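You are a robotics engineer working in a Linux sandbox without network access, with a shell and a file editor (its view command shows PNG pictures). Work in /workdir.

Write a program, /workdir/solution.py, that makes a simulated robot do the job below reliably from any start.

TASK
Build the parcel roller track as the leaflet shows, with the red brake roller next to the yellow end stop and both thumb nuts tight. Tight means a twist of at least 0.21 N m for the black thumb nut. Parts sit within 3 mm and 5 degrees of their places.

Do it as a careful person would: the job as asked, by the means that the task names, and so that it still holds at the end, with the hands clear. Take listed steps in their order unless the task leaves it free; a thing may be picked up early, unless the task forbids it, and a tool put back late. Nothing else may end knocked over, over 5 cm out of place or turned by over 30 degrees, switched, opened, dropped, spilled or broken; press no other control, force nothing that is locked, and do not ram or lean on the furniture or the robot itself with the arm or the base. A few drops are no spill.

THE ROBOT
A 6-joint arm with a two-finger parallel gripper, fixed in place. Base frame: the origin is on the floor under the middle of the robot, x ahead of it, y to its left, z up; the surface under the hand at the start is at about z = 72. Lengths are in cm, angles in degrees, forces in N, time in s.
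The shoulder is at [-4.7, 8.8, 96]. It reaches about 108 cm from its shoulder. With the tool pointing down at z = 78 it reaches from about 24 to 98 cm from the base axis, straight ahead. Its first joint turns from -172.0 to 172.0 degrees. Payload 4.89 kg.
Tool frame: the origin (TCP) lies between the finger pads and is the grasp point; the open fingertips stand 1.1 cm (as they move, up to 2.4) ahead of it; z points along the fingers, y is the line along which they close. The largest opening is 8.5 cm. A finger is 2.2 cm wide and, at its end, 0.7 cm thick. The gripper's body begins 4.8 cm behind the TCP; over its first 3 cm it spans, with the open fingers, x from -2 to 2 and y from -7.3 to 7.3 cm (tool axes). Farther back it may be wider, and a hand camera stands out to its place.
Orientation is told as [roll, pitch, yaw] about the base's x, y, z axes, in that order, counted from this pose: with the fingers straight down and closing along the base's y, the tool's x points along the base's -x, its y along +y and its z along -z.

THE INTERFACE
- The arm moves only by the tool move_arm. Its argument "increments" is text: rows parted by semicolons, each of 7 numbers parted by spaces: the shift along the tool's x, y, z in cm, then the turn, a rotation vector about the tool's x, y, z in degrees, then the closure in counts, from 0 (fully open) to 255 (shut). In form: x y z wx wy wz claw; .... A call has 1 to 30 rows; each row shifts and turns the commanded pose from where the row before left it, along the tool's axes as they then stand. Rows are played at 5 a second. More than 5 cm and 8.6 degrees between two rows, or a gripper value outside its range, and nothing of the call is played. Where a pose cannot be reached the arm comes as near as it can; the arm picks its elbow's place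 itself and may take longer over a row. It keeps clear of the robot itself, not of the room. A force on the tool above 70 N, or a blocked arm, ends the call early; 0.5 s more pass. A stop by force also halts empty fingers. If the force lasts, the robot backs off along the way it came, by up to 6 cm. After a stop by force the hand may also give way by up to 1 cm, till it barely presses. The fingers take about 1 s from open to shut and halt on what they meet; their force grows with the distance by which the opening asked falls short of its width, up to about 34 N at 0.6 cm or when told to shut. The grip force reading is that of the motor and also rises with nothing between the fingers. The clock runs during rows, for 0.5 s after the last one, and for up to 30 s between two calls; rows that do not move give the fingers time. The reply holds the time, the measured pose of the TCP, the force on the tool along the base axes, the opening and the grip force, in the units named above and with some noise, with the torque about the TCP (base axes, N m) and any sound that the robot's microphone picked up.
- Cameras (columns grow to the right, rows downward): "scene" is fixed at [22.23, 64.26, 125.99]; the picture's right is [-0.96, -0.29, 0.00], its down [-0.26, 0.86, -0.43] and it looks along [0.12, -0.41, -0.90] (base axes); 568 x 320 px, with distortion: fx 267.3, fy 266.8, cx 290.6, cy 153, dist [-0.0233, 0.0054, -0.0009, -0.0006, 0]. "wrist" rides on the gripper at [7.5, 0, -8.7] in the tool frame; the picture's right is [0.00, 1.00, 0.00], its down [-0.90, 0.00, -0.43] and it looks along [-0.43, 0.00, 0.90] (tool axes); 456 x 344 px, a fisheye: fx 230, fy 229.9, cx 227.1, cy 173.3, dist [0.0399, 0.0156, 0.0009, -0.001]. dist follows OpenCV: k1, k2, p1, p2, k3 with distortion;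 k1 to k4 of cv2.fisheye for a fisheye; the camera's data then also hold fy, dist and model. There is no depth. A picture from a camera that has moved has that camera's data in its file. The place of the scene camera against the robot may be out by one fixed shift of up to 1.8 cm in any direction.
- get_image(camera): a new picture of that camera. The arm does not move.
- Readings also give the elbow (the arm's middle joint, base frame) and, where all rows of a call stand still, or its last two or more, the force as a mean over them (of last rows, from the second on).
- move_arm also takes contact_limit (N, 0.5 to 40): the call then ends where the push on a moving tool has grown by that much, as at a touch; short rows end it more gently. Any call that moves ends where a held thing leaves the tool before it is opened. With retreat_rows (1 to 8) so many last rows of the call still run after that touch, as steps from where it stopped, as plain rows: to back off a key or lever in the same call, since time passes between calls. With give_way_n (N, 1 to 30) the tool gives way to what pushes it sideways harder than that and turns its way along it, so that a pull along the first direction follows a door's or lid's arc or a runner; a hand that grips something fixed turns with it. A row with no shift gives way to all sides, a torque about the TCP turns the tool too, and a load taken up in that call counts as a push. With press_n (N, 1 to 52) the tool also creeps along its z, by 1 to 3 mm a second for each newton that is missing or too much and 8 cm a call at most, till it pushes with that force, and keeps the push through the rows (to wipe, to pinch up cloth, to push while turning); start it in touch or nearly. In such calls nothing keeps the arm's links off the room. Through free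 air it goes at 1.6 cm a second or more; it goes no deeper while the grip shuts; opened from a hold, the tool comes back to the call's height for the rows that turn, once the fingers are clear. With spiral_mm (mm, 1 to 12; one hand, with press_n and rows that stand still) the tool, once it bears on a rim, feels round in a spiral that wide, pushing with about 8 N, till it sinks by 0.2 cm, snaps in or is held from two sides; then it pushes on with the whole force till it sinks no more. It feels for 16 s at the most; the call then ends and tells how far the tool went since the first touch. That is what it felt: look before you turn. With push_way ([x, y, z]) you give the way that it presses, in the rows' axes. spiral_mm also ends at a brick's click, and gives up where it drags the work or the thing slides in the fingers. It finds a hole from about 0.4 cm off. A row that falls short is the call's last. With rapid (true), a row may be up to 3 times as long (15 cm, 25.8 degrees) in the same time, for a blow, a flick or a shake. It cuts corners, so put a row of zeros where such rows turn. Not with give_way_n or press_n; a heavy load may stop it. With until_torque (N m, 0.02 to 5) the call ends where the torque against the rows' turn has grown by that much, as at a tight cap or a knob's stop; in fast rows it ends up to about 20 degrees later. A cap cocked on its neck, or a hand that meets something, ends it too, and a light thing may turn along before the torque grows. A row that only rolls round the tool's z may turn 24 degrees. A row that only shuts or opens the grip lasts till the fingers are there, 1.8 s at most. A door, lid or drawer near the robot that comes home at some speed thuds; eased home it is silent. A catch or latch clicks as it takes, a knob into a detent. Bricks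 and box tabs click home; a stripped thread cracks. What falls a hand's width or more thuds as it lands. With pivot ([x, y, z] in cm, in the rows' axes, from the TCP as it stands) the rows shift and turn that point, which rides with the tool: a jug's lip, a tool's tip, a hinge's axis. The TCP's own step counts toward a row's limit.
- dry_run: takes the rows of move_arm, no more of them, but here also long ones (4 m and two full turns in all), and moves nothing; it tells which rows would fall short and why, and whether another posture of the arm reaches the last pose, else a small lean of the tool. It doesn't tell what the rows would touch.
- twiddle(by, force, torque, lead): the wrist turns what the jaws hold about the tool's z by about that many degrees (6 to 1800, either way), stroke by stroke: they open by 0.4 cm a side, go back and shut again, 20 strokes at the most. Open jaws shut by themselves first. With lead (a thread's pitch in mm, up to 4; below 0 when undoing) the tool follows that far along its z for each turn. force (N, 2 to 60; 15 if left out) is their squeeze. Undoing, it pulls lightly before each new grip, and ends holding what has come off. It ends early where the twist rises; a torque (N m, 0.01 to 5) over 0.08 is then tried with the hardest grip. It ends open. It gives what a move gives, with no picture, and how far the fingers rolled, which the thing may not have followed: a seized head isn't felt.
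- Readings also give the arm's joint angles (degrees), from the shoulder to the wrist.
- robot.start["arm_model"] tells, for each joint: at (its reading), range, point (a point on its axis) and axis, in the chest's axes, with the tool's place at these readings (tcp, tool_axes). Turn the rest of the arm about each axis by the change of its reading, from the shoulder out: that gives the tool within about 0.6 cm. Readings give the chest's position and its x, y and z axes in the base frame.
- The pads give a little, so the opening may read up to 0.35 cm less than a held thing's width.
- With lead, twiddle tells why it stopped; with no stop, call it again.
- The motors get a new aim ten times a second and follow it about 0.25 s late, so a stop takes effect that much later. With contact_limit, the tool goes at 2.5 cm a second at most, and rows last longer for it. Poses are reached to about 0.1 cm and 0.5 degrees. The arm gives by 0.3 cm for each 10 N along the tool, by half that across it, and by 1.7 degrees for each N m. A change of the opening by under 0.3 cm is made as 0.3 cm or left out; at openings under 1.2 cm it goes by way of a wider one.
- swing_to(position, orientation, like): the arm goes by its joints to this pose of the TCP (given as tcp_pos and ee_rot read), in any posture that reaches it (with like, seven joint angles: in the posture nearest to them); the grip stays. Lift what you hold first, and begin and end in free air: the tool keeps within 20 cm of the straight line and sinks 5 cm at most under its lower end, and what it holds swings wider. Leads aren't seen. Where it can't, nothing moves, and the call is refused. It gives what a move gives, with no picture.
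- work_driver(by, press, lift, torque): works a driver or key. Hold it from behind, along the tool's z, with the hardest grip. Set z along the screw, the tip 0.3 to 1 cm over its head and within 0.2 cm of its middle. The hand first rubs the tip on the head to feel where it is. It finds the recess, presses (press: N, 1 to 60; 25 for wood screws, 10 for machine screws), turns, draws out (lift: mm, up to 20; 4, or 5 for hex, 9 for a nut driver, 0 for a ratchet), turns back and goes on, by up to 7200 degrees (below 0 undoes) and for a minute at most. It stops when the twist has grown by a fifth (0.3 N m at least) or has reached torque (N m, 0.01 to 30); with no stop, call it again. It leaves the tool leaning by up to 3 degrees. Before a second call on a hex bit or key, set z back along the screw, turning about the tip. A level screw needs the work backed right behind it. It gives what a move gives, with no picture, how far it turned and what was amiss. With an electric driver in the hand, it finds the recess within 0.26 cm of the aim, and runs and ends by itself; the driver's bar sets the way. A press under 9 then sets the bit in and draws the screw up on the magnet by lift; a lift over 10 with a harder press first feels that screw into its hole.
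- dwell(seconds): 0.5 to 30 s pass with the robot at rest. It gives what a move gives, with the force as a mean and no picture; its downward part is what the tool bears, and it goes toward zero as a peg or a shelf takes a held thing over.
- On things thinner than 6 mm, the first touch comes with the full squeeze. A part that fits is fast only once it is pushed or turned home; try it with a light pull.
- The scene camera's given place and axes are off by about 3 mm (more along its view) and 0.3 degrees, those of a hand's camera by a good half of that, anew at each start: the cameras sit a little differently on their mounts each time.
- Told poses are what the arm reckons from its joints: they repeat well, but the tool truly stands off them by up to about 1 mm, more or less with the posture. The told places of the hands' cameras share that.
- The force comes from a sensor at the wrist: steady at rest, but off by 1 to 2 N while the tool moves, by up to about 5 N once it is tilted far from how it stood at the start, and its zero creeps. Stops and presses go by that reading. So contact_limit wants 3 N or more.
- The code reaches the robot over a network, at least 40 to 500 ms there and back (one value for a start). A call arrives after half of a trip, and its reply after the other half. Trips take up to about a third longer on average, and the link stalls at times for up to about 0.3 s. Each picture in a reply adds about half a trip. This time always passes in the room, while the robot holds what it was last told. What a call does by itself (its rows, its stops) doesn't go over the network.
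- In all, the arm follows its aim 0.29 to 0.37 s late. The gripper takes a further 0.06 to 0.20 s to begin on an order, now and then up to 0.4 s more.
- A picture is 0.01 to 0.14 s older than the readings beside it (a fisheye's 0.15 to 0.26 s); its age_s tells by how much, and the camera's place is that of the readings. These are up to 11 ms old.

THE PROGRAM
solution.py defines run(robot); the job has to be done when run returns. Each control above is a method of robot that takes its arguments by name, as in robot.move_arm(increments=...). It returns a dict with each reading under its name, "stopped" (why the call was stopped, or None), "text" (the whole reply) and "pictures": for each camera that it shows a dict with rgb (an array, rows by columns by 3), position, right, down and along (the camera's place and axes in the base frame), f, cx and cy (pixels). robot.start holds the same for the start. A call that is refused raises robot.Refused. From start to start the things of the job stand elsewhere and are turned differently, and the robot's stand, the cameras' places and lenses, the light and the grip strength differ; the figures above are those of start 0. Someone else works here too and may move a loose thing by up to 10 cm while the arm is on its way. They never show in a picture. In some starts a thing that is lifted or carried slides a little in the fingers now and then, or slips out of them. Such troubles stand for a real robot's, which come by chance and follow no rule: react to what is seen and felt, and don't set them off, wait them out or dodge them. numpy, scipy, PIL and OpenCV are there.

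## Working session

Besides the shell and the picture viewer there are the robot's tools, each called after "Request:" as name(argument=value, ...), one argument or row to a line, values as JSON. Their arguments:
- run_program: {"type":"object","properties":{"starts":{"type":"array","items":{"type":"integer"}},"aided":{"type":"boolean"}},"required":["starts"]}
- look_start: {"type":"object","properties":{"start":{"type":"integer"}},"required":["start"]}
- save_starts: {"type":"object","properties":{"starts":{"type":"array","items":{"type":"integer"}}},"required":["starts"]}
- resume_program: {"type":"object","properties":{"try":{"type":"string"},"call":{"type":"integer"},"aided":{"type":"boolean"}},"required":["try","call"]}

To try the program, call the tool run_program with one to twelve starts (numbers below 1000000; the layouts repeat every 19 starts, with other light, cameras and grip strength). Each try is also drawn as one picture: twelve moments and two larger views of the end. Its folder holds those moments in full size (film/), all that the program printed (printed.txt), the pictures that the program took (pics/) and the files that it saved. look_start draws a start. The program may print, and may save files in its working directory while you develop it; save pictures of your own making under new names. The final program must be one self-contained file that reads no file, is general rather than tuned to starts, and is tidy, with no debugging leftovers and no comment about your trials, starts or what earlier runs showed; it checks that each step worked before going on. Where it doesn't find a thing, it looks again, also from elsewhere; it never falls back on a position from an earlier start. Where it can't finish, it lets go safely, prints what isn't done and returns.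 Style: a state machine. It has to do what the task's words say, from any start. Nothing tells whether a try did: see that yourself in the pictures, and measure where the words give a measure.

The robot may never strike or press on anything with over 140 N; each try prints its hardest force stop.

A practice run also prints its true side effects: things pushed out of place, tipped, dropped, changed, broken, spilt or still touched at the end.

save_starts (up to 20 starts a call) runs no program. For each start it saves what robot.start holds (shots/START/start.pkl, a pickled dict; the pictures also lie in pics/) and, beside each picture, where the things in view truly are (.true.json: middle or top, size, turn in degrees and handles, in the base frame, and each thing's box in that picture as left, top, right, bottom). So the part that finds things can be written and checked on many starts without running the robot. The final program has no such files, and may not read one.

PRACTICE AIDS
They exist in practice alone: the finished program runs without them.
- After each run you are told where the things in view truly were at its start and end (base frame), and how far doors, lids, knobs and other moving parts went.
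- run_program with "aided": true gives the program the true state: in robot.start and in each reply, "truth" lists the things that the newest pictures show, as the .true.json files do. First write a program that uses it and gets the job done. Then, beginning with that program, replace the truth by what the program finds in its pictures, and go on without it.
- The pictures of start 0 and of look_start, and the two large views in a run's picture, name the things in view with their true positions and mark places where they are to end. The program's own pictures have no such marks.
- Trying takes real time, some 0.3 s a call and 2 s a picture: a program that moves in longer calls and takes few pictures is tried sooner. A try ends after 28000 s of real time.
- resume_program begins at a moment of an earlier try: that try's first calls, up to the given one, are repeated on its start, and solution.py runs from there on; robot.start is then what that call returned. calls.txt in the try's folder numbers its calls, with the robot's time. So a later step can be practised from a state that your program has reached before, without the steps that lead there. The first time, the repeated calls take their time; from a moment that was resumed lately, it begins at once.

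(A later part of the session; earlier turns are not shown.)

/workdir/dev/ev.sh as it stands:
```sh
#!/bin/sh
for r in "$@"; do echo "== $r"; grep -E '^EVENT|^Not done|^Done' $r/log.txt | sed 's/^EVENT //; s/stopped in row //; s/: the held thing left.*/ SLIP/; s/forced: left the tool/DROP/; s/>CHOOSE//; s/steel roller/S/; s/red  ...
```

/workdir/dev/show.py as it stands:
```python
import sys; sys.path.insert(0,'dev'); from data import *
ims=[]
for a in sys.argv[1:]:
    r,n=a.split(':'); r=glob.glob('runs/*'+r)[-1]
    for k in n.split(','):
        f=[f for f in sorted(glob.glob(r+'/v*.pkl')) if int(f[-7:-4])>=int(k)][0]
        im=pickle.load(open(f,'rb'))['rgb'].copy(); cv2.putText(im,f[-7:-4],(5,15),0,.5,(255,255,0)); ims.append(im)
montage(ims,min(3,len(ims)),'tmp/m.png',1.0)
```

```bash
cd /workdir && dev/ev.sh runs/021* | cut -c1-900; for s in 109 111; do grep -E '^  close|^  grasp|^EVENT (no|PICK|BLOCK|unconf)' runs/021_start$s/log.txt | sed -n '/close red/,$p' | sed 's/array//g; s/  */ /g' | cut -c1-100 | uniq | sed -n '4,32p'; echo; done
```

```text
== runs/021_start105
CARRY S DROP|CARRY R DROP|CARRY stop DROP|CARRY>TOPPLE_STOP stop |TOPPLE_STOP stop |2 CARRY stop DROP|CARRY nut DROP|2 INSERT>CARRY nut |INSERT>PUT_BACK nut |PUT_BACK>TOPPLE_NUT nut |TOPPLE_NUT nut |Done|
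== runs/021_start109
CARRY S DROP|CARRY R DROP|17 PICK R |BLOCKED|2 PICK R |CHOOSE>GIVE_UP R |Not done: 1 x R to fit, 1 x stop to fit, 2 x nut to fit|
== runs/021_start110
CARRY S DROP|CARRY R DROP|3 CARRY stop DROP|CARRY nut DROP|Done|
== runs/021_start111
CARRY S DROP|CARRY R DROP|13 PICK R |CARRY R 10 SLIP|CARRY stop DROP|unconf|2 PICK stop |BLOCKED|PICK stop |BLOCKED|PICK stop |BLOCKED|PICK stop |BLOCKED|FIND_PART stop |PICK stop |BLOCKED|PICK stop |BLOCKED|FIND_PART stop |BLOCKED|FIND_PART stop |BLOCKED|FIND_PART stop |BLOCKED|FIND_PART stop |BLOCKED|FIND_PART stop |BLOCKED|PICK stop |BLOCKED|PICK stop |BLOCKED|PICK stop |BLOCKED|FIND_PART stop |BLOCKED|PICK stop |BLOCKED|FIND_PART stop |CHOOSE>GIVE_UP stop |Not done: 1 x stop to fit, 2 x nut to fit|
== runs/021_start112
CARRY S DROP|CARRY R DROP|3 CARRY stop DROP|CARRY>TOPPLE_STOP stop |TOPPLE_STOP stop |CARRY nut DROP|Done|
 close red b 0.85 [-1.678e+01 1.000e-02 1.600e+00] y0 t0 err[ 0.1 -0. 0. ] tilt85
 grasp (([-0. , -0. , 1.85]), ([-30., -0., 95.]), 3.9)
EVENT PICK>CHOOSE red brake roller 
 grasp (([0. , 0. , 0.8]), ([10., 0., 95.]), 4.6)
 close red b 0.59 [-1.662e+01 -1.000e-02 1.590e+00] y0 t0 err[ 0.1 -0. 0. ] tilt90
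 grasp (([0. , 0. , 0.8]), ([10., 0., 95.]), 4.6)
EVENT PICK>CHOOSE red brake roller 
 grasp (([-2.6, 0. , 0.8]), ([10., -0., 95.]), 4.6)
 close red b 0.49 [-16.62 -0. 1.57] y0 t0 err[ 0.1 -0. 0. ] tilt90
 grasp (([ 2.6, -0. , 0.8]), ([10., 0., 95.]), 4.6)
EVENT PICK>CHOOSE red brake roller 
 grasp (([-2.6, 0. , 1.4]), ([-30., -1., 95.]), 3.9)
 close red b 0.72 [-16.65 -0.03 1.6 ] y0 t0 err[ 0.1 -0. 0. ] tilt90
 grasp (([-2.6, 0. , 0.8]), ([10., 0., 94.]), 4.6)
EVENT PICK>CHOOSE red brake roller 
 grasp (([-2.6, 0. , 1.4]), ([-30., 0., 95.]), 3.9)
 close red b 0.76 [-16.65 0. 1.57] y0 t0 err[ 0.1 -0. 0. ] tilt90
 grasp (([-2.6, 0. , 1.4]), ([-30., 0., 94.]), 3.9)
EVENT PICK>CHOOSE red brake roller 
 grasp (([ 2.6, -0. , 1.4]), ([-30., 0., 94.]), 3.9)
 close red b 0.82 [-16.65 -0. 1.59] y0 t0 err[ 0.1 -0. 0. ] tilt90
 grasp (([ 2.6, -0. , 1.4]), ([-30., -0., 95.]), 3.9)
EVENT PICK>CHOOSE red brake roller 
 grasp (([ 0. , -0. , 1.4]), ([-30., 0., 94.]), 3.9)
 close red b 0.81 [-16.65 -0. 1.6 ] y0 t0 err[ 0.1 -0. 0.1] tilt90
 grasp (([-0. , -0. , 1.4]), ([-30., -0., 94.]), 3.9)
EVENT PICK>CHOOSE red brake roller 
 grasp (([-4. , 0. , 1.4]), ([-30., 0., 94.]), 3.9)
 close red b 0.75 [-1.666e+01 -1.000e-02 1.610e+00] y0 t0 err[ 0.1 -0. 0.1] tilt90

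 close red b 0.77 [-16.73 -0.06 1.56] y1 t1 err[-0. 0. -0.1] tilt171
 grasp (([0. , 0. , 0.8]), ([10., -1., 90.]), 4.6)
EVENT PICK>CHOOSE red brake roller 
 grasp (([-0. , -0. , 1.4]), ([-30., 0., 90.]), 3.9)
 close red b 0.77 [-16.68 -0.06 1.67] y1 t0 err[0. 0. 0.] tilt171
 grasp (([-0. , -0. , 1.4]), ([-30., -0., 90.]), 3.9)
EVENT PICK>CHOOSE red brake roller 
 grasp (([ 2.6, -0. , 1.4]), ([-30., 0., 90.]), 3.9)
 close red b 0.86 [-16.66 -0.06 1.66] y1 t0 err[0.1 0. 0. ] tilt171
 grasp (([ 2.6, -0. , 1.4]), ([-30., 0., 90.]), 3.9)
EVENT PICK>CHOOSE red brake roller 
 grasp (([-2.6, 0. , 1.4]), ([-30., 0., 90.]), 3.9)
 close red b 0.77 [-16.69 -0.06 1.64] y1 t0 err[0. 0. 0.] tilt171
 grasp (([-2.6, 0. , 1.4]), ([-30., -0., 90.]), 3.9)
EVENT PICK>CHOOSE red brake roller 
 grasp (([ 2.6, -0. , 0.8]), ([10., 0., 90.]), 4.6)
 close red b 0.81 [-16.69 -0.07 1.68] y1 t0 err[0. 0. 0.1] tilt171
 grasp (([ 2.6, -0. , 0.8]), ([10., 0., 90.]), 4.6)
EVENT PICK>CHOOSE red brake roller 
 grasp (([ 4. , -0. , 1.4]), ([-30., 0., 90.]), 3.9)
 close red b 0.79 [-16.68 -0.06 1.67] y1 t0 err[0. 0. 0.] tilt171
 grasp (([-2.6, 0. , 0.8]), ([10., 0., 90.]), 4.6)
EVENT PICK>CHOOSE red brake roller 
 grasp (([ 4. , -0. , 1.4]), ([-30., 0., 90.]), 3.9)
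 close red b 0.86 [-16.69 -0.06 1.68] y1 t0 err[0. 0. 0.] tilt171
 grasp (([ 4. , -0. , 1.4]), ([-30., 0., 90.]), 3.9)
EVENT PICK>CHOOSE red brake roller 
 grasp (([ 1.3 , -0. , 1.85]), ([20., 0., 90.]), 4.6)
 close red b 0.49 [-16.8 -0.06 1.38] y0 t2 err[-0.1 0. -0.2] tilt171
```

```bash
cd /workdir && L=runs/021_start111/log.txt; awk '/close red/{c=$0} /^STATE PICK red/{p=1} p&&/^  grasp/{g=$0} p&&/contact_limit.: 6/{m=$1" "$4$5$6" "($0~/stopped/?"touch":"free")} p&&/grip/{m=m" "$0} p&&/^EVENT PICK|^STATE CARRY/{print substr(c,15,32), g, m, $2; p=0}' $L | sed 's/array//g; s/  */ /g' | cut -c1-170; grep -n 'close red\|EVENT CARRY' runs/021_start109/log.txt | head -4 | cut -c1-80; python3 dev/show.py 109:134,136,141
```

```text
0.66 [-39.26 -0.92 2.8 ] y2 t grasp (([-0. , 0. , 0.8]), ([ 0., -0., 91.]), 4.6) [130] [4.28,67.66,75.55] free grip 0.89 3.14 CARRY
0.77 [-16.73 -0.06 1.56] y1 t grasp (([0. , 0. , 0.8]), ([10., -1., 90.]), 4.6) [145] [27.46,67.99,76.98] touch PICK>CHOOSE
0.77 [-16.68 -0.06 1.67] y1 t grasp (([-0. , -0. , 1.4]), ([-30., -0., 90.]), 3.9) [159] [25.53,67.95,75.89] touch PICK>CHOOSE
0.86 [-16.66 -0.06 1.66] y1 t grasp (([ 2.6, -0. , 1.4]), ([-30., 0., 90.]), 3.9) [173] [25.47,70.69,75.9] touch PICK>CHOOSE
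0.77 [-16.69 -0.06 1.64] y1 t grasp (([-2.6, 0. , 1.4]), ([-30., -0., 90.]), 3.9) [187] [25.48,65.43,75.9] touch PICK>CHOOSE
0.81 [-16.69 -0.07 1.68] y1 t grasp (([ 2.6, -0. , 0.8]), ([10., 0., 90.]), 4.6) [201] [27.31,70.65,77.34] touch PICK>CHOOSE
0.79 [-16.68 -0.06 1.67] y1 t grasp (([-2.6, 0. , 0.8]), ([10., 0., 90.]), 4.6) [217] [27.47,65.49,77.17] touch PICK>CHOOSE
0.86 [-16.69 -0.06 1.68] y1 t grasp (([ 4. , -0. , 1.4]), ([-30., 0., 90.]), 3.9) [231] [25.47,72.0,75.9] touch PICK>CHOOSE
0.49 [-16.8 -0.06 1.38] y0 t grasp (([-0. , -0. , 2.37]), ([-33., -25., 103.]), 3.9) [247] [25.3,66.49,75.99] touch PICK>CHOOSE
0.49 [-16.79 -0.04 1.37] y0 t grasp (([1.3, 0. , 0.8]), ([10., -2., 89.]), 4.6) [263] [27.32,69.24,77.21] touch PICK>CHOOSE
0.81 [-16.68 -0.06 1.66] y1 t grasp (([ 0. , -0. , 1.4]), ([-30., -0., 90.]), 3.9) [277] [25.5,68.01,75.87] touch PICK>CHOOSE
0.51 [-16.83 -0.07 1.33] y0 t grasp (([-4. , -0. , 1.85]), ([-20., -3., 89.]), 3.9) [293] [25.37,63.94,76.23] touch PICK>CHOOSE
0.83 [-17.52 -0.08 1.61] y1 t grasp (([ 1.3 , -0. , 1.85]), ([-20., -0., 90.]), 3.9) [309] [25.15,69.32,75.88] touch PICK>CHOOSE
0.86 [-17.52 -0.07 1.63] y1 t grasp (([ 4. , -0. , 1.85]), ([-20., -0., 90.]), 3.9) [323] [25.25,72.08,75.87] touch PICK>CHOOSE
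0.70 [-17.52 -0.1 1.64] y1 t grasp (([ 3.6 , -0. , 0.62]), ([-22., -24., 100.]), 3.9) [337] [25.13,70.68,76.1] touch grip 0.96 3.07 CARRY
0.72 [-20.74 4.56 2.43] y-31 grasp (([0. , 0. , 0.8]), ([-0., -1., 58.]), 4.6) [353] [22.94,72.64,75.19] free grip 0.80 3.17 CARRY
101:EVENT CARRY>CHOOSE steel roller forced: left the tool
253:  close red b 0.68 [-39.82  -1.67   2.82] y-4 t0 err[ 0.1 -0.   0.1] tilt0
265:EVENT CARRY>CHOOSE red brake roller forced: left the tool
282:  close red b 0.85 [-1.678e+01  1.000e-02  1.600e+00] y0 t0 err[ 0.1 -0.   0
```

View /workdir/tmp/m.png

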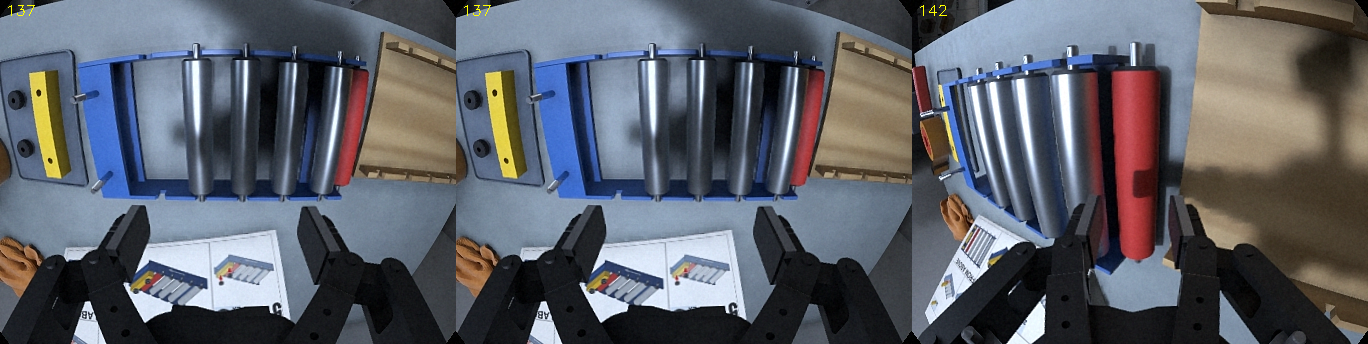

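```bash
cd /workdir && ls && wc -l src/*.py && cat build.sh && cat src/a_head.py src/b_view.py
```

```text
__pycache__
build.sh
dev
pics
runs
shots
solution.py
src
src_bak16
start0
tmp
  106 src/a_head.py
  202 src/b_view.py
  293 src/c_fit.py
  220 src/d_find.py
  139 src/e_arm.py
   88 src/e_grasp.py
  546 src/f_task.py
 1594 total
#!/bin/sh
cd /workdir
if [ "$1" = final ]; then cat src/[a-f]_*.py > solution.py; else cat src/[a-f]_*.py dev/wrap.py $2 > solution.py; fi
python3 -m py_compile solution.py && wc -l solution.py
"""Builds the parcel roller track: four steel rollers, the red brake roller, the end stop, two thumb nuts.

The parts are found by fitting their shapes to the edges in the wrist camera's pictures.
Lengths are in cm, angles in degrees, forces in N.
"""
import heapq
from collections import Counter, namedtuple
from enum import Enum
from itertools import product

import cv2
import numpy as np
from scipy.spatial.transform import Rotation

X, Y, Z = np.eye(3)
TOOL_DOWN = np.diag([-1.0, 1.0, -1.0])
BENCH_Z = 72.0

# The frame: origin on the bench under its middle, x towards the end stop.
RAIL_END, RAIL_IN, RAIL_OUT, RAIL_TOP = 16.0, 8.2, 8.7, 5.0
SLOTS = (-13.2, -8.0, -2.8, 2.4, 7.6)
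SLOT_FLOOR, SLOT_HALF, SLOT_MOUTH = 3.4, 0.47, 0.74
SHELF_START, PLATE_TOP = 11.8, 1.0
STUD_X, STUD_Y, STUD_TOP, STUD_RADIUS = 13.9, 5.0, 9.6, 0.4

# The loose parts: origin in the middle, y along a roller or the stop, z along a hole.
ROLLER_RADIUS, ROLLER_HALF, CAP_RADIUS, CAP_END, AXLE_RADIUS, AXLE_END = 1.6, 7.6, 1.3, 7.9, 0.38, 9.47
STOP_HALF, HOLE_RADIUS = np.array([1.5, 7.8, 1.4]), 0.45
STOP_PLACE = np.array([STUD_X, 0.0, RAIL_TOP + STOP_HALF[2]])
NUT_RADIUS, NUT_HALF, NUT_CHAMFER, BORE_RADIUS, COLLAR_RADIUS, COLLAR_TOP = 1.42, 0.8, 0.1, 0.39, 0.82, -0.3
STEEL_ROLLER, BRAKE_ROLLER, END_STOP, THUMB_NUT = "steel roller", "red brake roller", "end stop", "thumb nut"

# Ratings of how well a shape matches the pictures.
DOUBTFUL, LIKELY, SURE = 0.35, 0.5, 0.65


# ---------------------------------------------------------------- geometry

def unit(v):
    return v / (np.linalg.norm(v, axis=-1, keepdims=True) + 1e-12)


def wrap(angle, period=360.0):
    return (angle + period / 2) % period - period / 2


def turn(axis, degrees):
    return Rotation.from_rotvec(unit(np.asarray(axis, float)) * degrees, degrees=True).as_matrix()


def heading(v):
    return float(np.degrees(np.arctan2(v[1], v[0])))


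def angle_between(a, b):
    return float(np.degrees(np.arccos(np.clip(unit(a) @ unit(b), -1, 1))))


class Pose(namedtuple("Pose", "p R")):
    """A place and the axes (columns of R) of a thing."""

    @staticmethod
    def upright(p, yaw=0.0):
        return Pose(np.array(p, float), turn(Z, yaw))

    @staticmethod
    def tool(p, yaw, pitch=0.0, roll=0.0):
        R = Rotation.from_euler("xyz", [roll, pitch, yaw], degrees=True).as_matrix()
        return Pose(np.array(p, float), R @ TOOL_DOWN)

    @property
    def yaw(self):
        return heading(self.R[:, 0])

    def tool_angles(self):
        return Rotation.from_matrix(self.R @ TOOL_DOWN).as_euler("xyz", degrees=True)

    def to_world(self, points):
        return np.asarray(points, float) @ self.R.T + self.p

    def to_local(self, points):
        return (np.asarray(points, float) - self.p) @ self.R

    def __matmul__(self, other):
        return Pose(self.to_world(other.p), self.R @ other.R)

    def inverse(self):
        return Pose(-self.p @ self.R, self.R.T)

    def shifted(self, by):
        return Pose(self.p + by, self.R)

    def at_height(self, z):
        return Pose(np.array([self.p[0], self.p[1], z]), self.R)

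    def straight_down(self):
        """A tool's pose without its lean."""
        return Pose.tool(self.p, self.tool_angles()[2])

    def backed(self, by):
        return self.shifted(-by * self.R[:, 2])

    def angle_to(self, other):
        return float(np.degrees(Rotation.from_matrix(self.R.T @ other.R).magnitude()))


# ---------------------------------------------------------------- pictures

# Outline of one finger with its links in the wrist picture, at three openings:
# pixels to the side of and below the picture's centre, at a focal length of 230.
FINGER_OPENINGS = (0.0, 4.5, 8.5)
FINGER_OUTLINES = np.array([
    [(0, 19), (0, 50), (0, 95), (0, 180), (230, 180), (195, 145), (65, 67), (28, 60), (25, 30), (13, 19)],
    [(41, 21), (40, 52), (48, 95), (48, 180), (230, 180), (220, 160), (130, 66), (78, 62), (67, 32), (54, 21)],
    [(81, 29), (76, 57), (94, 109), (60, 180), (240, 180), (230, 150), (185, 79), (130, 76), (113, 42), (95, 29)],
], float)
PALM_ROW = 130


class View:
    """A picture with its camera. `mount` corrects the camera's place and axes, `white` its colour cast."""

    def __init__(self, picture, opening=None, mount=None, white=None):
        self.rgb = np.asarray(picture["rgb"], np.float32)
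        self.focal = np.array([picture["f"], picture.get("fy", picture["f"])], float)
        self.centre = np.array([picture["cx"], picture["cy"]], float)
        self.dist = np.array(list(picture.get("dist", [])) + [0.0] * 5, float)[:5]
        self.fisheye = picture.get("model") == "fisheye"
        axes = np.array([picture["right"], picture["down"], picture["along"]], float)
        self.told_axes = Rotation.from_matrix(axes).as_matrix()
        self.told_eye = np.array(picture["position"], float)
        self.remount(np.zeros(6) if mount is None else mount)
        self.clear = self._clear_pixels(opening)
        smooth = cv2.GaussianBlur(self.rgb, (0, 0), 0.8)
        self.white = grey_tint(smooth[self.clear > 0]) if white is None else white
        self.colour = smooth / self.white
        edges = edge_field(smooth, 1.5, 0.04, rivals=2.5) * self.clear
        self.edge_parts = np.dstack([edges.real, edges.imag])

    def remount(self, mount):
        self.eye = self.told_eye + mount[:3] @ self.told_axes
        self.axes = Rotation.from_rotvec(mount[3:]).as_matrix().T @ self.told_axes

    def _clear_pixels(self, opening):
        """1 where the room is seen, 0 on the gripper, the picture's border and the lens's dark corners."""
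        rows, cols = self.rgb.shape[:2]
        clear = np.zeros((rows, cols), np.uint8)
        clear[3:-3, 3:-3] = 1
        if opening is not None:
            scale = self.focal[0] / 230
            outline = np.apply_along_axis(lambda v: np.interp(opening, FINGER_OPENINGS, v), 0, FINGER_OUTLINES)
            hand = np.zeros_like(clear)
            for side in (-1, 1):
                cv2.fillPoly(hand, [np.round(self.centre + scale * outline * [side, 1]).astype(np.int32)], 1)
            hand[int(self.centre[1] + scale * PALM_ROW):] = 1
            v, u = np.mgrid[:rows, :cols]
            hand[np.hypot(u - self.centre[0], v - self.centre[1]) > scale * 262] = 1
            clear[cv2.dilate(hand, np.ones((11, 11), np.uint8)) > 0] = 0
        return clear.astype(np.float32)

    def project(self, points):
        q = (points - self.eye) @ self.axes.T
        k = self.dist
        if self.fisheye:
            r = np.hypot(q[..., 0], q[..., 1]) + 1e-9
            t = np.arctan2(r, q[..., 2])
            t2 = t * t
            plane = q[..., :2] * (t * (1 + t2 * (k[0] + t2 * (k[1] + t2 * (k[2] + t2 * k[3])))) / r)[..., None]
        else:
            x, y = np.moveaxis(np.clip(q[..., :2] / np.maximum(q[..., 2:], 1e-3), -2.2, 2.2), -1, 0)
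            r2 = x * x + y * y
            gain = 1 + r2 * (k[0] + r2 * (k[1] + r2 * k[4]))
            plane = np.stack([x * gain + 2 * k[2] * x * y + k[3] * (r2 + 2 * x * x),
                              y * gain + 2 * k[3] * x * y + k[2] * (r2 + 2 * y * y)], -1)
        return self.centre + self.focal * plane

    @staticmethod
    def sample(image, pixels, method=cv2.INTER_LINEAR):
        grid = np.asarray(pixels, np.float32)
        flat = grid.reshape(-1, grid.shape[-2] if grid.ndim > 2 else 1, 2)
        values = cv2.remap(image, flat[..., 0], flat[..., 1], method)
        return values.reshape(grid.shape[:-1] + image.shape[2:])

    def sees(self, points):
        return self.sample(self.clear, self.project(points)) > 0.99

    def colours_at(self, points):
        """The colours at points in the room, and whether those are in sight."""
        pixels = self.project(points)
        return self.sample(self.colour, pixels), self.sample(self.clear, pixels) > 0.99

    def edges_at(self, points, directions, shifts):
        """How well (-1 to 1) edge samples lie on the picture's edges after each of the shifts."""
        along = unit(self.project(points + 0.01 * directions) - self.project(points)) @ [1, 1j]
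        values = self.sample(self.edge_parts, self.project(points + shifts))
        return -(values[..., 0] * (along ** 2).real + values[..., 1] * (along ** 2).imag)


def edge_field(colour, floor=2.0, floor_share=0.05, rivals=0.0):
    """Edges as complex numbers: their strength (0 to 1) and twice the angle of their normal.

    With `rivals`, stronger edges within so many pixels weaken an edge.
    """
    slope = cv2.Sobel(colour, -1, 1, 0, scale=1 / 8) + 1j * cv2.Sobel(colour, -1, 0, 1, scale=1 / 8)
    energy = (np.abs(slope) ** 2).sum(-1)
    if rivals:
        energy = energy + cv2.GaussianBlur(energy, (0, 0), rivals)
    return ((slope ** 2).sum(-1) / (energy + 3 * (floor + floor_share * colour.mean(-1)) ** 2)).astype(np.complex64)


def grey_tint(pixels):
    """The colour cast of the grey things among these pixels, as gains with a mean of 1."""
    gains = pixels / (pixels.mean(1, keepdims=True) + 1e-3)
    grey = (np.ptp(gains, axis=1) < 0.4) & (pixels.mean(1) >= np.median(pixels.mean(1)))
    return np.median(gains[grey], axis=0).astype(np.float32) if grey.sum() > 50 else np.ones(3, np.float32)


def ramp(value, low, high):
    return np.clip((value - low) / (high - low), 0, 1).astype(np.float32)


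def shares(colour):
    return np.moveaxis(colour / (colour.sum(-1, keepdims=True) + 12), -1, 0)


def blue(colour):
    r, g, b = shares(colour)
    return ramp(b - r, 0.08, 0.15) * ramp(b - g, 0.04, 0.09)


def yellow(colour):
    r, g, b = shares(colour)
    return ramp(np.minimum(r, g) - b, 0.07, 0.12) * ramp((g - b) / (np.abs(r - b) + 1e-3), 0.57, 0.65)


def red(colour):
    r, g, b = shares(colour)
    return ramp(r - g, 0.17, 0.27) * ramp(b / (g + 1e-3), 0.55, 0.75)


def tinted(colour):
    return ramp(np.ptp(shares(colour), axis=0), 0.12, 0.22)


def lightness(colour):
    return np.log(colour.max(-1) + 10)


def level_grid(centre, z, radius, step):
    """Points of a level square; the first index runs along y, the second along x."""
    ticks = np.arange(-round(radius / step), round(radius / step) + 1) * step
    x, y = np.meshgrid(centre[0] + ticks, centre[1] + ticks)
    return np.stack([x, y, np.full_like(x, z)], -1)


def patch(x_range, y_range, step=0.5):
    xs, ys = (np.linspace(a, b, int(round((b - a) / step)) + 1) for a, b in (x_range, y_range))
    return np.stack(np.meshgrid(xs, ys), -1).reshape(-1, 2)


def both_sides(points):
    return np.vstack([points, -points])


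def stencil(points, yaw, step):
    """A filter kernel that takes the mean over these level points, turned by yaw."""
    cells = np.round(points @ turn(Z, yaw)[:2, :2].T / step).astype(int)
    half = np.abs(cells).max()
    kernel = np.zeros((2 * half + 1, 2 * half + 1), np.float32)
    np.add.at(kernel, (cells[:, 1] + half, cells[:, 0] + half), 1.0 / len(points))
    return kernel


def best_places(scores, grid, yaws, count, apart, yaw_apart=360.0, period=360.0):
    """The highest peaks of scores[yaw, y, x], as (score, pose)."""
    scores, found = scores.copy(), []
    for _ in range(count):
        k, i, j = np.unravel_index(scores.argmax(), scores.shape)
        if not np.isfinite(scores[k, i, j]):
            break
        found.append((float(scores[k, i, j]), Pose.upright(grid[i, j], yaws[k])))
        near = np.linalg.norm(grid - grid[i, j], axis=-1) < apart
        alike = np.abs(wrap(np.asarray(yaws) - yaws[k], period)) < yaw_apart
        scores[alike[:, None, None] & near] = -np.inf
    return found


def match(views, pattern, centre, radius, step, yaws):
    """Scores a pattern at all places and yaws round a centre, on the views as if seen from straight above.

    Its rows are (feature, height, level points, weight); for edges the weight's phase is twice their normal's angle.
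    """
    extent = radius + max(np.linalg.norm(points, axis=1).max() for _, _, points, _ in pattern)
    layers, scores = {}, 0
    for feature, height, points, weight in pattern:
        if (feature, height) not in layers:
            maps = [view.colours_at(level_grid(centre, centre[2] + height, extent, step)) for view in views]
            layers[feature, height] = (sum(feature(colours) * seen for colours, seen in maps)
                                       / np.maximum(sum(seen for _, seen in maps), 1))
        layer = layers[feature, height] * np.conj(weight)
        phases = np.exp(-2j * np.radians(yaws) * np.iscomplexobj(layer))
        scores = scores + np.array([cv2.filter2D((layer * phase).real.astype(np.float32), -1, stencil(points, yaw, step),
                                                 borderType=cv2.BORDER_CONSTANT) for yaw, phase in zip(yaws, phases)])
    grid = level_grid(centre, centre[2], extent, step)
    scores[:, np.linalg.norm(grid[..., :2] - centre[:2], axis=-1) > radius] = -np.inf
    return scores, grid
```

```bash
cd /workdir && cat src/c_fit.py
```

```text
# ---------------------------------------------------------------- shapes and their fit to a picture's edges

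def segment(a, b, spacing):
    """Samples of an edge: rows of point and direction."""
    a, b = np.array(a, float), np.array(b, float)
    count = max(1, int(round(np.linalg.norm(b - a) / spacing)))
    share = (np.arange(count)[:, None] + 0.5) / count
    return np.hstack([a + share * (b - a), np.tile(unit(b - a), (count, 1))])


def circle(centre, axis, radius, count, eye=None):
    """Samples of a circle; with an eye, of the arc of a cylinder's rim that faces it."""
    angles = np.arange(count)[:, None] * 2 * np.pi / count
    outward = np.cos(angles) * X + np.sin(angles) * np.cross(axis, X)
    samples = np.hstack([centre + radius * outward, np.cross(axis, outward)])
    if eye is None:
        return samples
    return samples[(unit(eye - samples[:, :3]) * outward).sum(1) > 0.15]


def cylinder_sides(a, b, radius, eye, spacing):
    """Samples of the two lines where a cylinder's outline runs for this eye."""
    axis = unit(b - a)
    sight = eye - a - axis * ((eye - a) @ axis)
    sine = min(radius / (np.linalg.norm(sight) + 1e-9), 0.99)
    offsets = [radius * (sine * unit(sight) + side * np.sqrt(1 - sine ** 2) * np.cross(axis, unit(sight)))
               for side in (-1, 1)]
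    return np.vstack([segment(a + o, b + o, spacing) for o in offsets])


def behind_boxes(points, eye, boxes, margin):
    """Which points are hidden from the eye by boxes (low and high corner), grown by a margin."""
    sight = eye - points
    sight = np.where(np.abs(sight) < 1e-9, 1e-9, sight)[:, None]
    low = (boxes[:, 0] - margin - points[:, None]) / sight
    high = (boxes[:, 1] + margin - points[:, None]) / sight
    enter, leave = np.minimum(low, high).max(-1), np.maximum(low, high).min(-1)
    return ((enter < leave) & (leave > 0) & (enter < 1)).any(1)


class FrameShape:
    colour = staticmethod(blue)

    def __init__(self):
        edges, boxes = [], []
        for side in (-1, 1):
            for y, end in ((side * RAIL_IN, SHELF_START), (side * RAIL_OUT, RAIL_END)):
                marks = [-RAIL_END] + [x + d * SLOT_MOUTH for x in SLOTS for d in (-1, 1)] + [end]
                edges += [segment([a + 0.2, y, RAIL_TOP], [b - 0.2, y, RAIL_TOP], 0.7)
                          for a, b in zip(marks[::2], marks[1::2])]
                edges += [segment([x, y, 1.0], [x, y, RAIL_TOP - 0.2], 0.7) for x in (-RAIL_END, RAIL_END)]
                for x in SLOTS:
                    edges.append(segment([x - 0.2, y, SLOT_FLOOR], [x + 0.2, y, SLOT_FLOOR], 0.4))
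                    edges += [segment([x + d, y, SLOT_FLOOR + 0.3], [x + d, y, RAIL_TOP - 0.4], 0.3)
                              for d in (-SLOT_HALF, SLOT_HALF)]
            low, high = sorted((side * RAIL_IN, side * RAIL_OUT))
            marks = [-RAIL_END] + [x + d * SLOT_HALF for x in SLOTS for d in (-1, 1)] + [RAIL_END]
            edges += [segment([x, low, RAIL_TOP], [x, high, RAIL_TOP], 0.5)
                      for x in [-RAIL_END] + [x + d * SLOT_MOUTH for x in SLOTS for d in (-1, 1)]]
            boxes += [[[a, low, 0], [b, high, RAIL_TOP]] for a, b in zip(marks[::2], marks[1::2])]
            boxes.append([[-RAIL_END, low, 0], [RAIL_END, high, SLOT_FLOOR]])
            boxes.append([[STUD_X - STUD_RADIUS, side * STUD_Y - STUD_RADIUS, RAIL_TOP],
                          [STUD_X + STUD_RADIUS, side * STUD_Y + STUD_RADIUS, STUD_TOP]])
        for x, z in ((-15, PLATE_TOP), (-11, PLATE_TOP), (SHELF_START, RAIL_TOP), (RAIL_END, RAIL_TOP)):
            edges.append(segment([x, -7.9, z], [x, 7.9, z], 0.6))
        boxes += [[[-15, -RAIL_IN, 0], [-11, RAIL_IN, PLATE_TOP]], [[11, -RAIL_IN, 0], [15, RAIL_IN, PLATE_TOP]],
                  [[SHELF_START, -RAIL_OUT, RAIL_TOP - 0.7], [RAIL_END, RAIL_OUT, RAIL_TOP]]]
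        self.edges, self.boxes = np.vstack(edges), np.array(boxes, float)

    def outline(self, eye):
        return self.edges[~behind_boxes(self.edges[:, :3], eye, self.boxes, -0.03)]

    @staticmethod
    def zones(points):
        crosswise = (np.abs(points[:, 1]) < RAIL_IN - 0.1) | (np.abs(points[:, 0]) > RAIL_END - 0.1)
        return crosswise, ~crosswise


class RollerShape:
    colour = None
    half, waist, girth, lowest, highest, search_widths = ROLLER_HALF, 7.4, 2.95, 1.6, 7.8, (2.2, 1.6, 1.0)
    top = np.array([[x, y, 1.5] for x in (-0.5, 0, 0.5) for y in range(-6, 7)])
    boxes = np.array([[[-1.6, -CAP_END, -1.1], [1.6, CAP_END, 1.1]], [[-1.1, -CAP_END, -1.6], [1.1, CAP_END, 1.6]],
                      [[-0.4, -AXLE_END, -0.4], [0.4, AXLE_END, 0.4]]])

    @staticmethod
    def outline(eye):
        edges = [cylinder_sides(-7.3 * Y, 7.3 * Y, ROLLER_RADIUS, eye, 0.6)]
        for end in (-Y, Y):
            edges.append(circle(ROLLER_HALF * end, Y, ROLLER_RADIUS, 36, eye))
            if np.linalg.norm(eye - CAP_END * end) < 17:
                edges.append(circle(CAP_END * end, Y, CAP_RADIUS, 24, eye))
            axle = np.vstack([cylinder_sides((CAP_END + 0.2) * end, (AXLE_END - 0.15) * end, AXLE_RADIUS, eye, 0.25),
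                              circle(AXLE_END * end, Y, AXLE_RADIUS - 0.05, 12, eye)])
            edges.append(axle[~behind_boxes(axle[:, :3], eye, RollerShape.boxes[:2], 0.0)])
        return np.vstack(edges)

    @staticmethod
    def zones(points):
        x, y = points[:, 0], np.abs(points[:, 1])
        body, axles = y < RollerShape.waist, y > CAP_END + 0.1
        return body & (x < 0), body & (x >= 0), ~body & ~axles, axles


class StopShape:
    """The end stop with its holes upright, or tipped on its side."""
    colour = staticmethod(yellow)
    half, waist, girth, lowest, highest, search_widths = STOP_HALF[1], 6.0, 2.75, 1.4, 11.5, (2.0, 1.2)

    def __init__(self, tipped):
        self.tipped, self.size = tipped, STOP_HALF[::-1] if tipped else STOP_HALF
        self.top = np.array([[x, y, self.size[2]] for x in (-1, 1) for y in range(-7, 8)])
        self.boxes = np.array([[-self.size, self.size]])
        self.holes = np.vstack([circle([0, y, self.size[2]], Z, HOLE_RADIUS, 14) for y in (-STUD_Y, STUD_Y)])

    def outline(self, eye):
        edges = [] if self.tipped else [self.holes]
        for along in range(3):
            a, b = (along + 1) % 3, (along + 2) % 3
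            for corner in np.array([(i, j) for i in (-1, 1) for j in (-1, 1)]):
                if (corner * eye[[a, b]] > self.size[[a, b]]).any():
                    ends = np.zeros((2, 3))
                    ends[:, [a, b]] = corner * self.size[[a, b]]
                    ends[:, along] = np.array([-1, 1]) * (self.size[along] - 0.15)
                    edges.append(segment(*ends, 0.6 if along == 1 else 0.3))
        return np.vstack(edges)

    def zones(self, points):
        x, ends = points[:, 0], np.abs(points[:, 1]) > self.waist
        return ~ends & (x < 0), ~ends & (x >= 0), ends


class FrameWithStopShape(FrameShape):
    """The frame once the end stop is on it, whose edges outshine those of the shelf under it."""

    def __init__(self):
        super().__init__()
        self.edges = self.edges[(self.edges[:, 0] < SHELF_START - 0.1) | (np.abs(self.edges[:, 1]) > RAIL_IN - 0.1)]
        self.boxes = np.vstack([self.boxes, STOP.boxes + STOP_PLACE])

    @staticmethod
    def colour(colour):
        return np.maximum(blue(colour), yellow(colour))

    def outline(self, eye):
        return np.vstack([super().outline(eye), STOP.outline(eye - STOP_PLACE) + np.r_[STOP_PLACE, 0, 0, 0]])


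class NutShape:
    """A knurled disc with a collar underneath."""
    colour = None
    half, girth, lowest, highest, search_widths = NUT_RADIUS, 1.9, 0.8, 10.5, (1.0, 0.6)
    top = circle(NUT_HALF * Z, Z, 0.9, 12)[:, :3]
    boxes = np.array([[[-1.42, -0.9, -0.8], [1.42, 0.9, 0.8]], [[-0.9, -1.42, -0.8], [0.9, 1.42, 0.8]]])

    @staticmethod
    def outline(eye):
        top, under, foot = np.outer((NUT_HALF - NUT_CHAMFER, COLLAR_TOP, -NUT_HALF), Z)
        rise = unit(eye)[2]
        from_above, from_below, spacing = rise > 0.2, rise < -0.2, 0.28 / np.sqrt(1.01 - rise ** 2)
        disc = np.vstack([circle(top, Z, NUT_RADIUS, 32, None if from_above else eye),
                          circle(under, Z, NUT_RADIUS, 32, None if from_below else eye),
                          cylinder_sides(under, top, NUT_RADIUS, eye, spacing)])
        collar = np.vstack([circle(foot, Z, COLLAR_RADIUS, 20, None if from_below else eye),
                            cylinder_sides(foot, under, COLLAR_RADIUS, eye, spacing)])
        if rise > -0.6:
            sight = eye - collar[:, :3]
            crossing = collar[:, :2] + sight[:, :2] * (COLLAR_TOP - collar[:, 2:3]) / (sight[:, 2:] + 1e-9)
            collar = collar[np.linalg.norm(crossing, axis=1) > NUT_RADIUS + 0.05]
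        bore = [circle(np.sign(rise) * NUT_HALF * Z, Z, BORE_RADIUS, 20)] * int(abs(rise) > 0.6)
        return np.vstack([disc, collar] + bore)

    @staticmethod
    def zones(points):
        inner = np.hypot(points[:, 0], points[:, 1]) < COLLAR_RADIUS + 0.1
        return inner, ~inner


ROLLER, NUT, TUMBLED_NUT = RollerShape(), NutShape(), NutShape()
STOP, TIPPED_STOP = StopShape(tipped=False), StopShape(tipped=True)
FRAME, FRAME_WITH_STOP = FrameShape(), FrameWithStopShape()

Fit = namedtuple("Fit", "pose support mount")
Edges = namedtuple("Edges", "points slopes offsets found aligned")


def visible_outline(view, shape, pose, others):
    """The shape's edge samples in the room that neither the gripper nor other things (shape, pose) hide."""
    outline = shape.outline(pose.to_local(view.eye))
    points, directions = pose.to_world(outline[:, :3]), outline[:, 3:] @ pose.R.T
    seen = view.sees(points) if len(points) else np.zeros(0, bool)
    for other, place in others:
        seen &= ~behind_boxes(place.to_local(points), place.to_local(view.eye), other.boxes, 0.08)
    return points[seen], directions[seen]


def find_edges(view, shape, pose, others, reach):
    """Looks across each edge sample, up to `reach` pixels away, for the picture's edge."""
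    points, directions = visible_outline(view, shape, pose, others)
    if not len(points):
        return Edges(points, points, np.zeros(0), np.zeros(0, bool), np.zeros(0, bool))
    pixels = view.project(points)
    along = unit(view.project(points + 0.01 * directions) - pixels)
    across = along[:, ::-1] * [-1, 1]
    slopes = np.stack([((view.project(points + 0.01 * axis) - pixels) * across).sum(1) for axis in (X, Y, Z)], 1) / 0.01
    steps = np.arange(-reach - 1, reach + 1.01, 0.5)
    lines = pixels[:, None] + steps[:, None] * across[:, None]
    profile = sum(view.sample(view.rgb, lines + k * along[:, None], cv2.INTER_CUBIC) for k in (-1, 0, 1)) / 3
    change = np.linalg.norm(profile[:, 2:] - profile[:, :-2], axis=2)
    strength = (change / (2.0 + 0.02 * profile[:, 1:-1].mean(2)))[:, 1:-1]
    peaks = (change[:, 1:-1] > change[:, :-2]) & (change[:, 1:-1] >= change[:, 2:]) & (strength > 1)
    if shape.colour is not None:
        tint = shape.colour(view.sample(view.colour, lines))
        peaks &= cv2.dilate(tint, np.ones((1, 9), np.uint8))[:, 2:-2] > 0.3
    rating = peaks * np.sqrt(strength) * np.exp(-(steps[2:-2] / reach) ** 2)
    best, rows = rating.argmax(1) + 1, np.arange(len(points))
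    before, peak, after = (change[rows, best + k] for k in (-1, 0, 1))
    offsets = steps[best + 1] + 0.25 * (before - after) / np.minimum(before - 2 * peak + after, -1e-6)
    field = view.sample(view.edge_parts, pixels + offsets[:, None] * across) @ [1, 1j]
    aligned = np.abs(np.angle(field * np.conj(across @ [1, 1j]) ** 2, deg=True)) < 50
    return Edges(points, slopes, offsets, rating.max(1) > 0, aligned)


LEVEL = (3.0, 3.0, 0.0, 0.0, 0.0, 10.0)
LEVEL_ANY_HEIGHT = (3.0, 3.0, 1.0, 0.0, 0.0, 10.0)
MOUNT_SPREAD = np.array([0.2, 0.2, 0.2, 0.004, 0.004, 0.004])


def fit_shape(views, shape, pose, spread, others=(), reaches=(5, 4, 3, 2, 2), mount=None):
    """Moves a shape till its outline lies on the pictures' edges.

    `spread` tells how far it may shift along and turn about its own axes (0: not at all).
    Given a `mount`, the camera's seat on the gripper is worked out as well.
    Of the outline's samples in sight, the share `support` ends on an edge.
    """
    spread = np.r_[spread[:3], np.radians(spread[3:]), MOUNT_SPREAD * (mount is not None)]
    moved = np.zeros(12)
    for reach in reaches:
        rows, offsets = [], []
        for view in views:
            edges = find_edges(view, shape, pose, others, reach)
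            points, slopes = edges.points[edges.found], edges.slopes[edges.found]
            rows.append(np.hstack([slopes @ pose.R, np.cross(points - pose.p, slopes) @ pose.R,
                                   -slopes @ view.axes.T, -np.cross(points - view.eye, slopes) @ view.axes.T]))
            offsets.append(edges.offsets[edges.found])
        rows, offsets = np.vstack(rows) * spread, np.concatenate(offsets)
        step = np.zeros(12)
        for width in np.geomspace(reach, 0.2 * reach, 6):
            weights = 1 / (1 + ((offsets - rows @ step) / width) ** 2) ** 2
            step = np.linalg.solve(rows.T @ (rows * weights[:, None]) + np.eye(12), rows.T @ (weights * offsets) - moved)
        moved += step
        step = step * spread
        pose = pose @ Pose(step[:3], Rotation.from_rotvec(step[3:6]).as_matrix())
        if mount is not None:
            mount = mount + step[6:]
            for view in views:
                view.remount(mount)
    final = [find_edges(view, shape, pose, others, 2) for view in views]
    hits = np.concatenate([edges.found & (np.abs(edges.offsets) < 0.8) for edges in final])
    return Fit(pose, float(hits.sum() / max(len(hits), 1)), mount)


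def edge_strengths(views, shape, pose, others=()):
    """The strength of the pictures' edges at each sample of the outline in sight."""
    seen = [(view, *visible_outline(view, shape, pose, others)) for view in views]
    return np.concatenate([[]] + [view.edges_at(points, directions, 0) for view, points, directions in seen if len(points)])


def cap_contrast(view, pose):
    """0 to 1: whether the roller's near end shows the black cap beside the brighter tube."""
    eye = pose.to_local(view.eye)
    rings = [circle(y * np.sign(eye[1]) * Y, Y, radius, 24, eye)[:, :3] for y, radius in ((7.45, 1.6), (7.75, 1.45))]
    if not all(map(len, rings)):
        return 0.0
    tube, cap = (view.colours_at(pose.to_world(ring))[0].max(1).mean() + 1 for ring in rings)
    return ramp(tube / cap, 1.0, 1.8)


def merit(views, shape, pose, others=()):
    """For choosing among poses of one thing; a nut's lies differ in how many edges they explain."""
    strengths = edge_strengths(views, shape, pose, others)
    if shape is TUMBLED_NUT:
        return (strengths - 0.15).sum()
    caps = np.mean([cap_contrast(view, pose) for view in views]) if shape is ROLLER else 0
    return strengths.sum() / (len(strengths) + 10) * (1 + caps)


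def best_fit(views, shape, poses, spread, others=(), reaches=(5, 4, 3, 2, 2)):
    """The best of the fits that begin at these poses."""
    return max((fit_shape(views, shape, pose, spread, others, reaches) for pose in poses),
               key=lambda fit: merit(views, shape, fit.pose, others))
```

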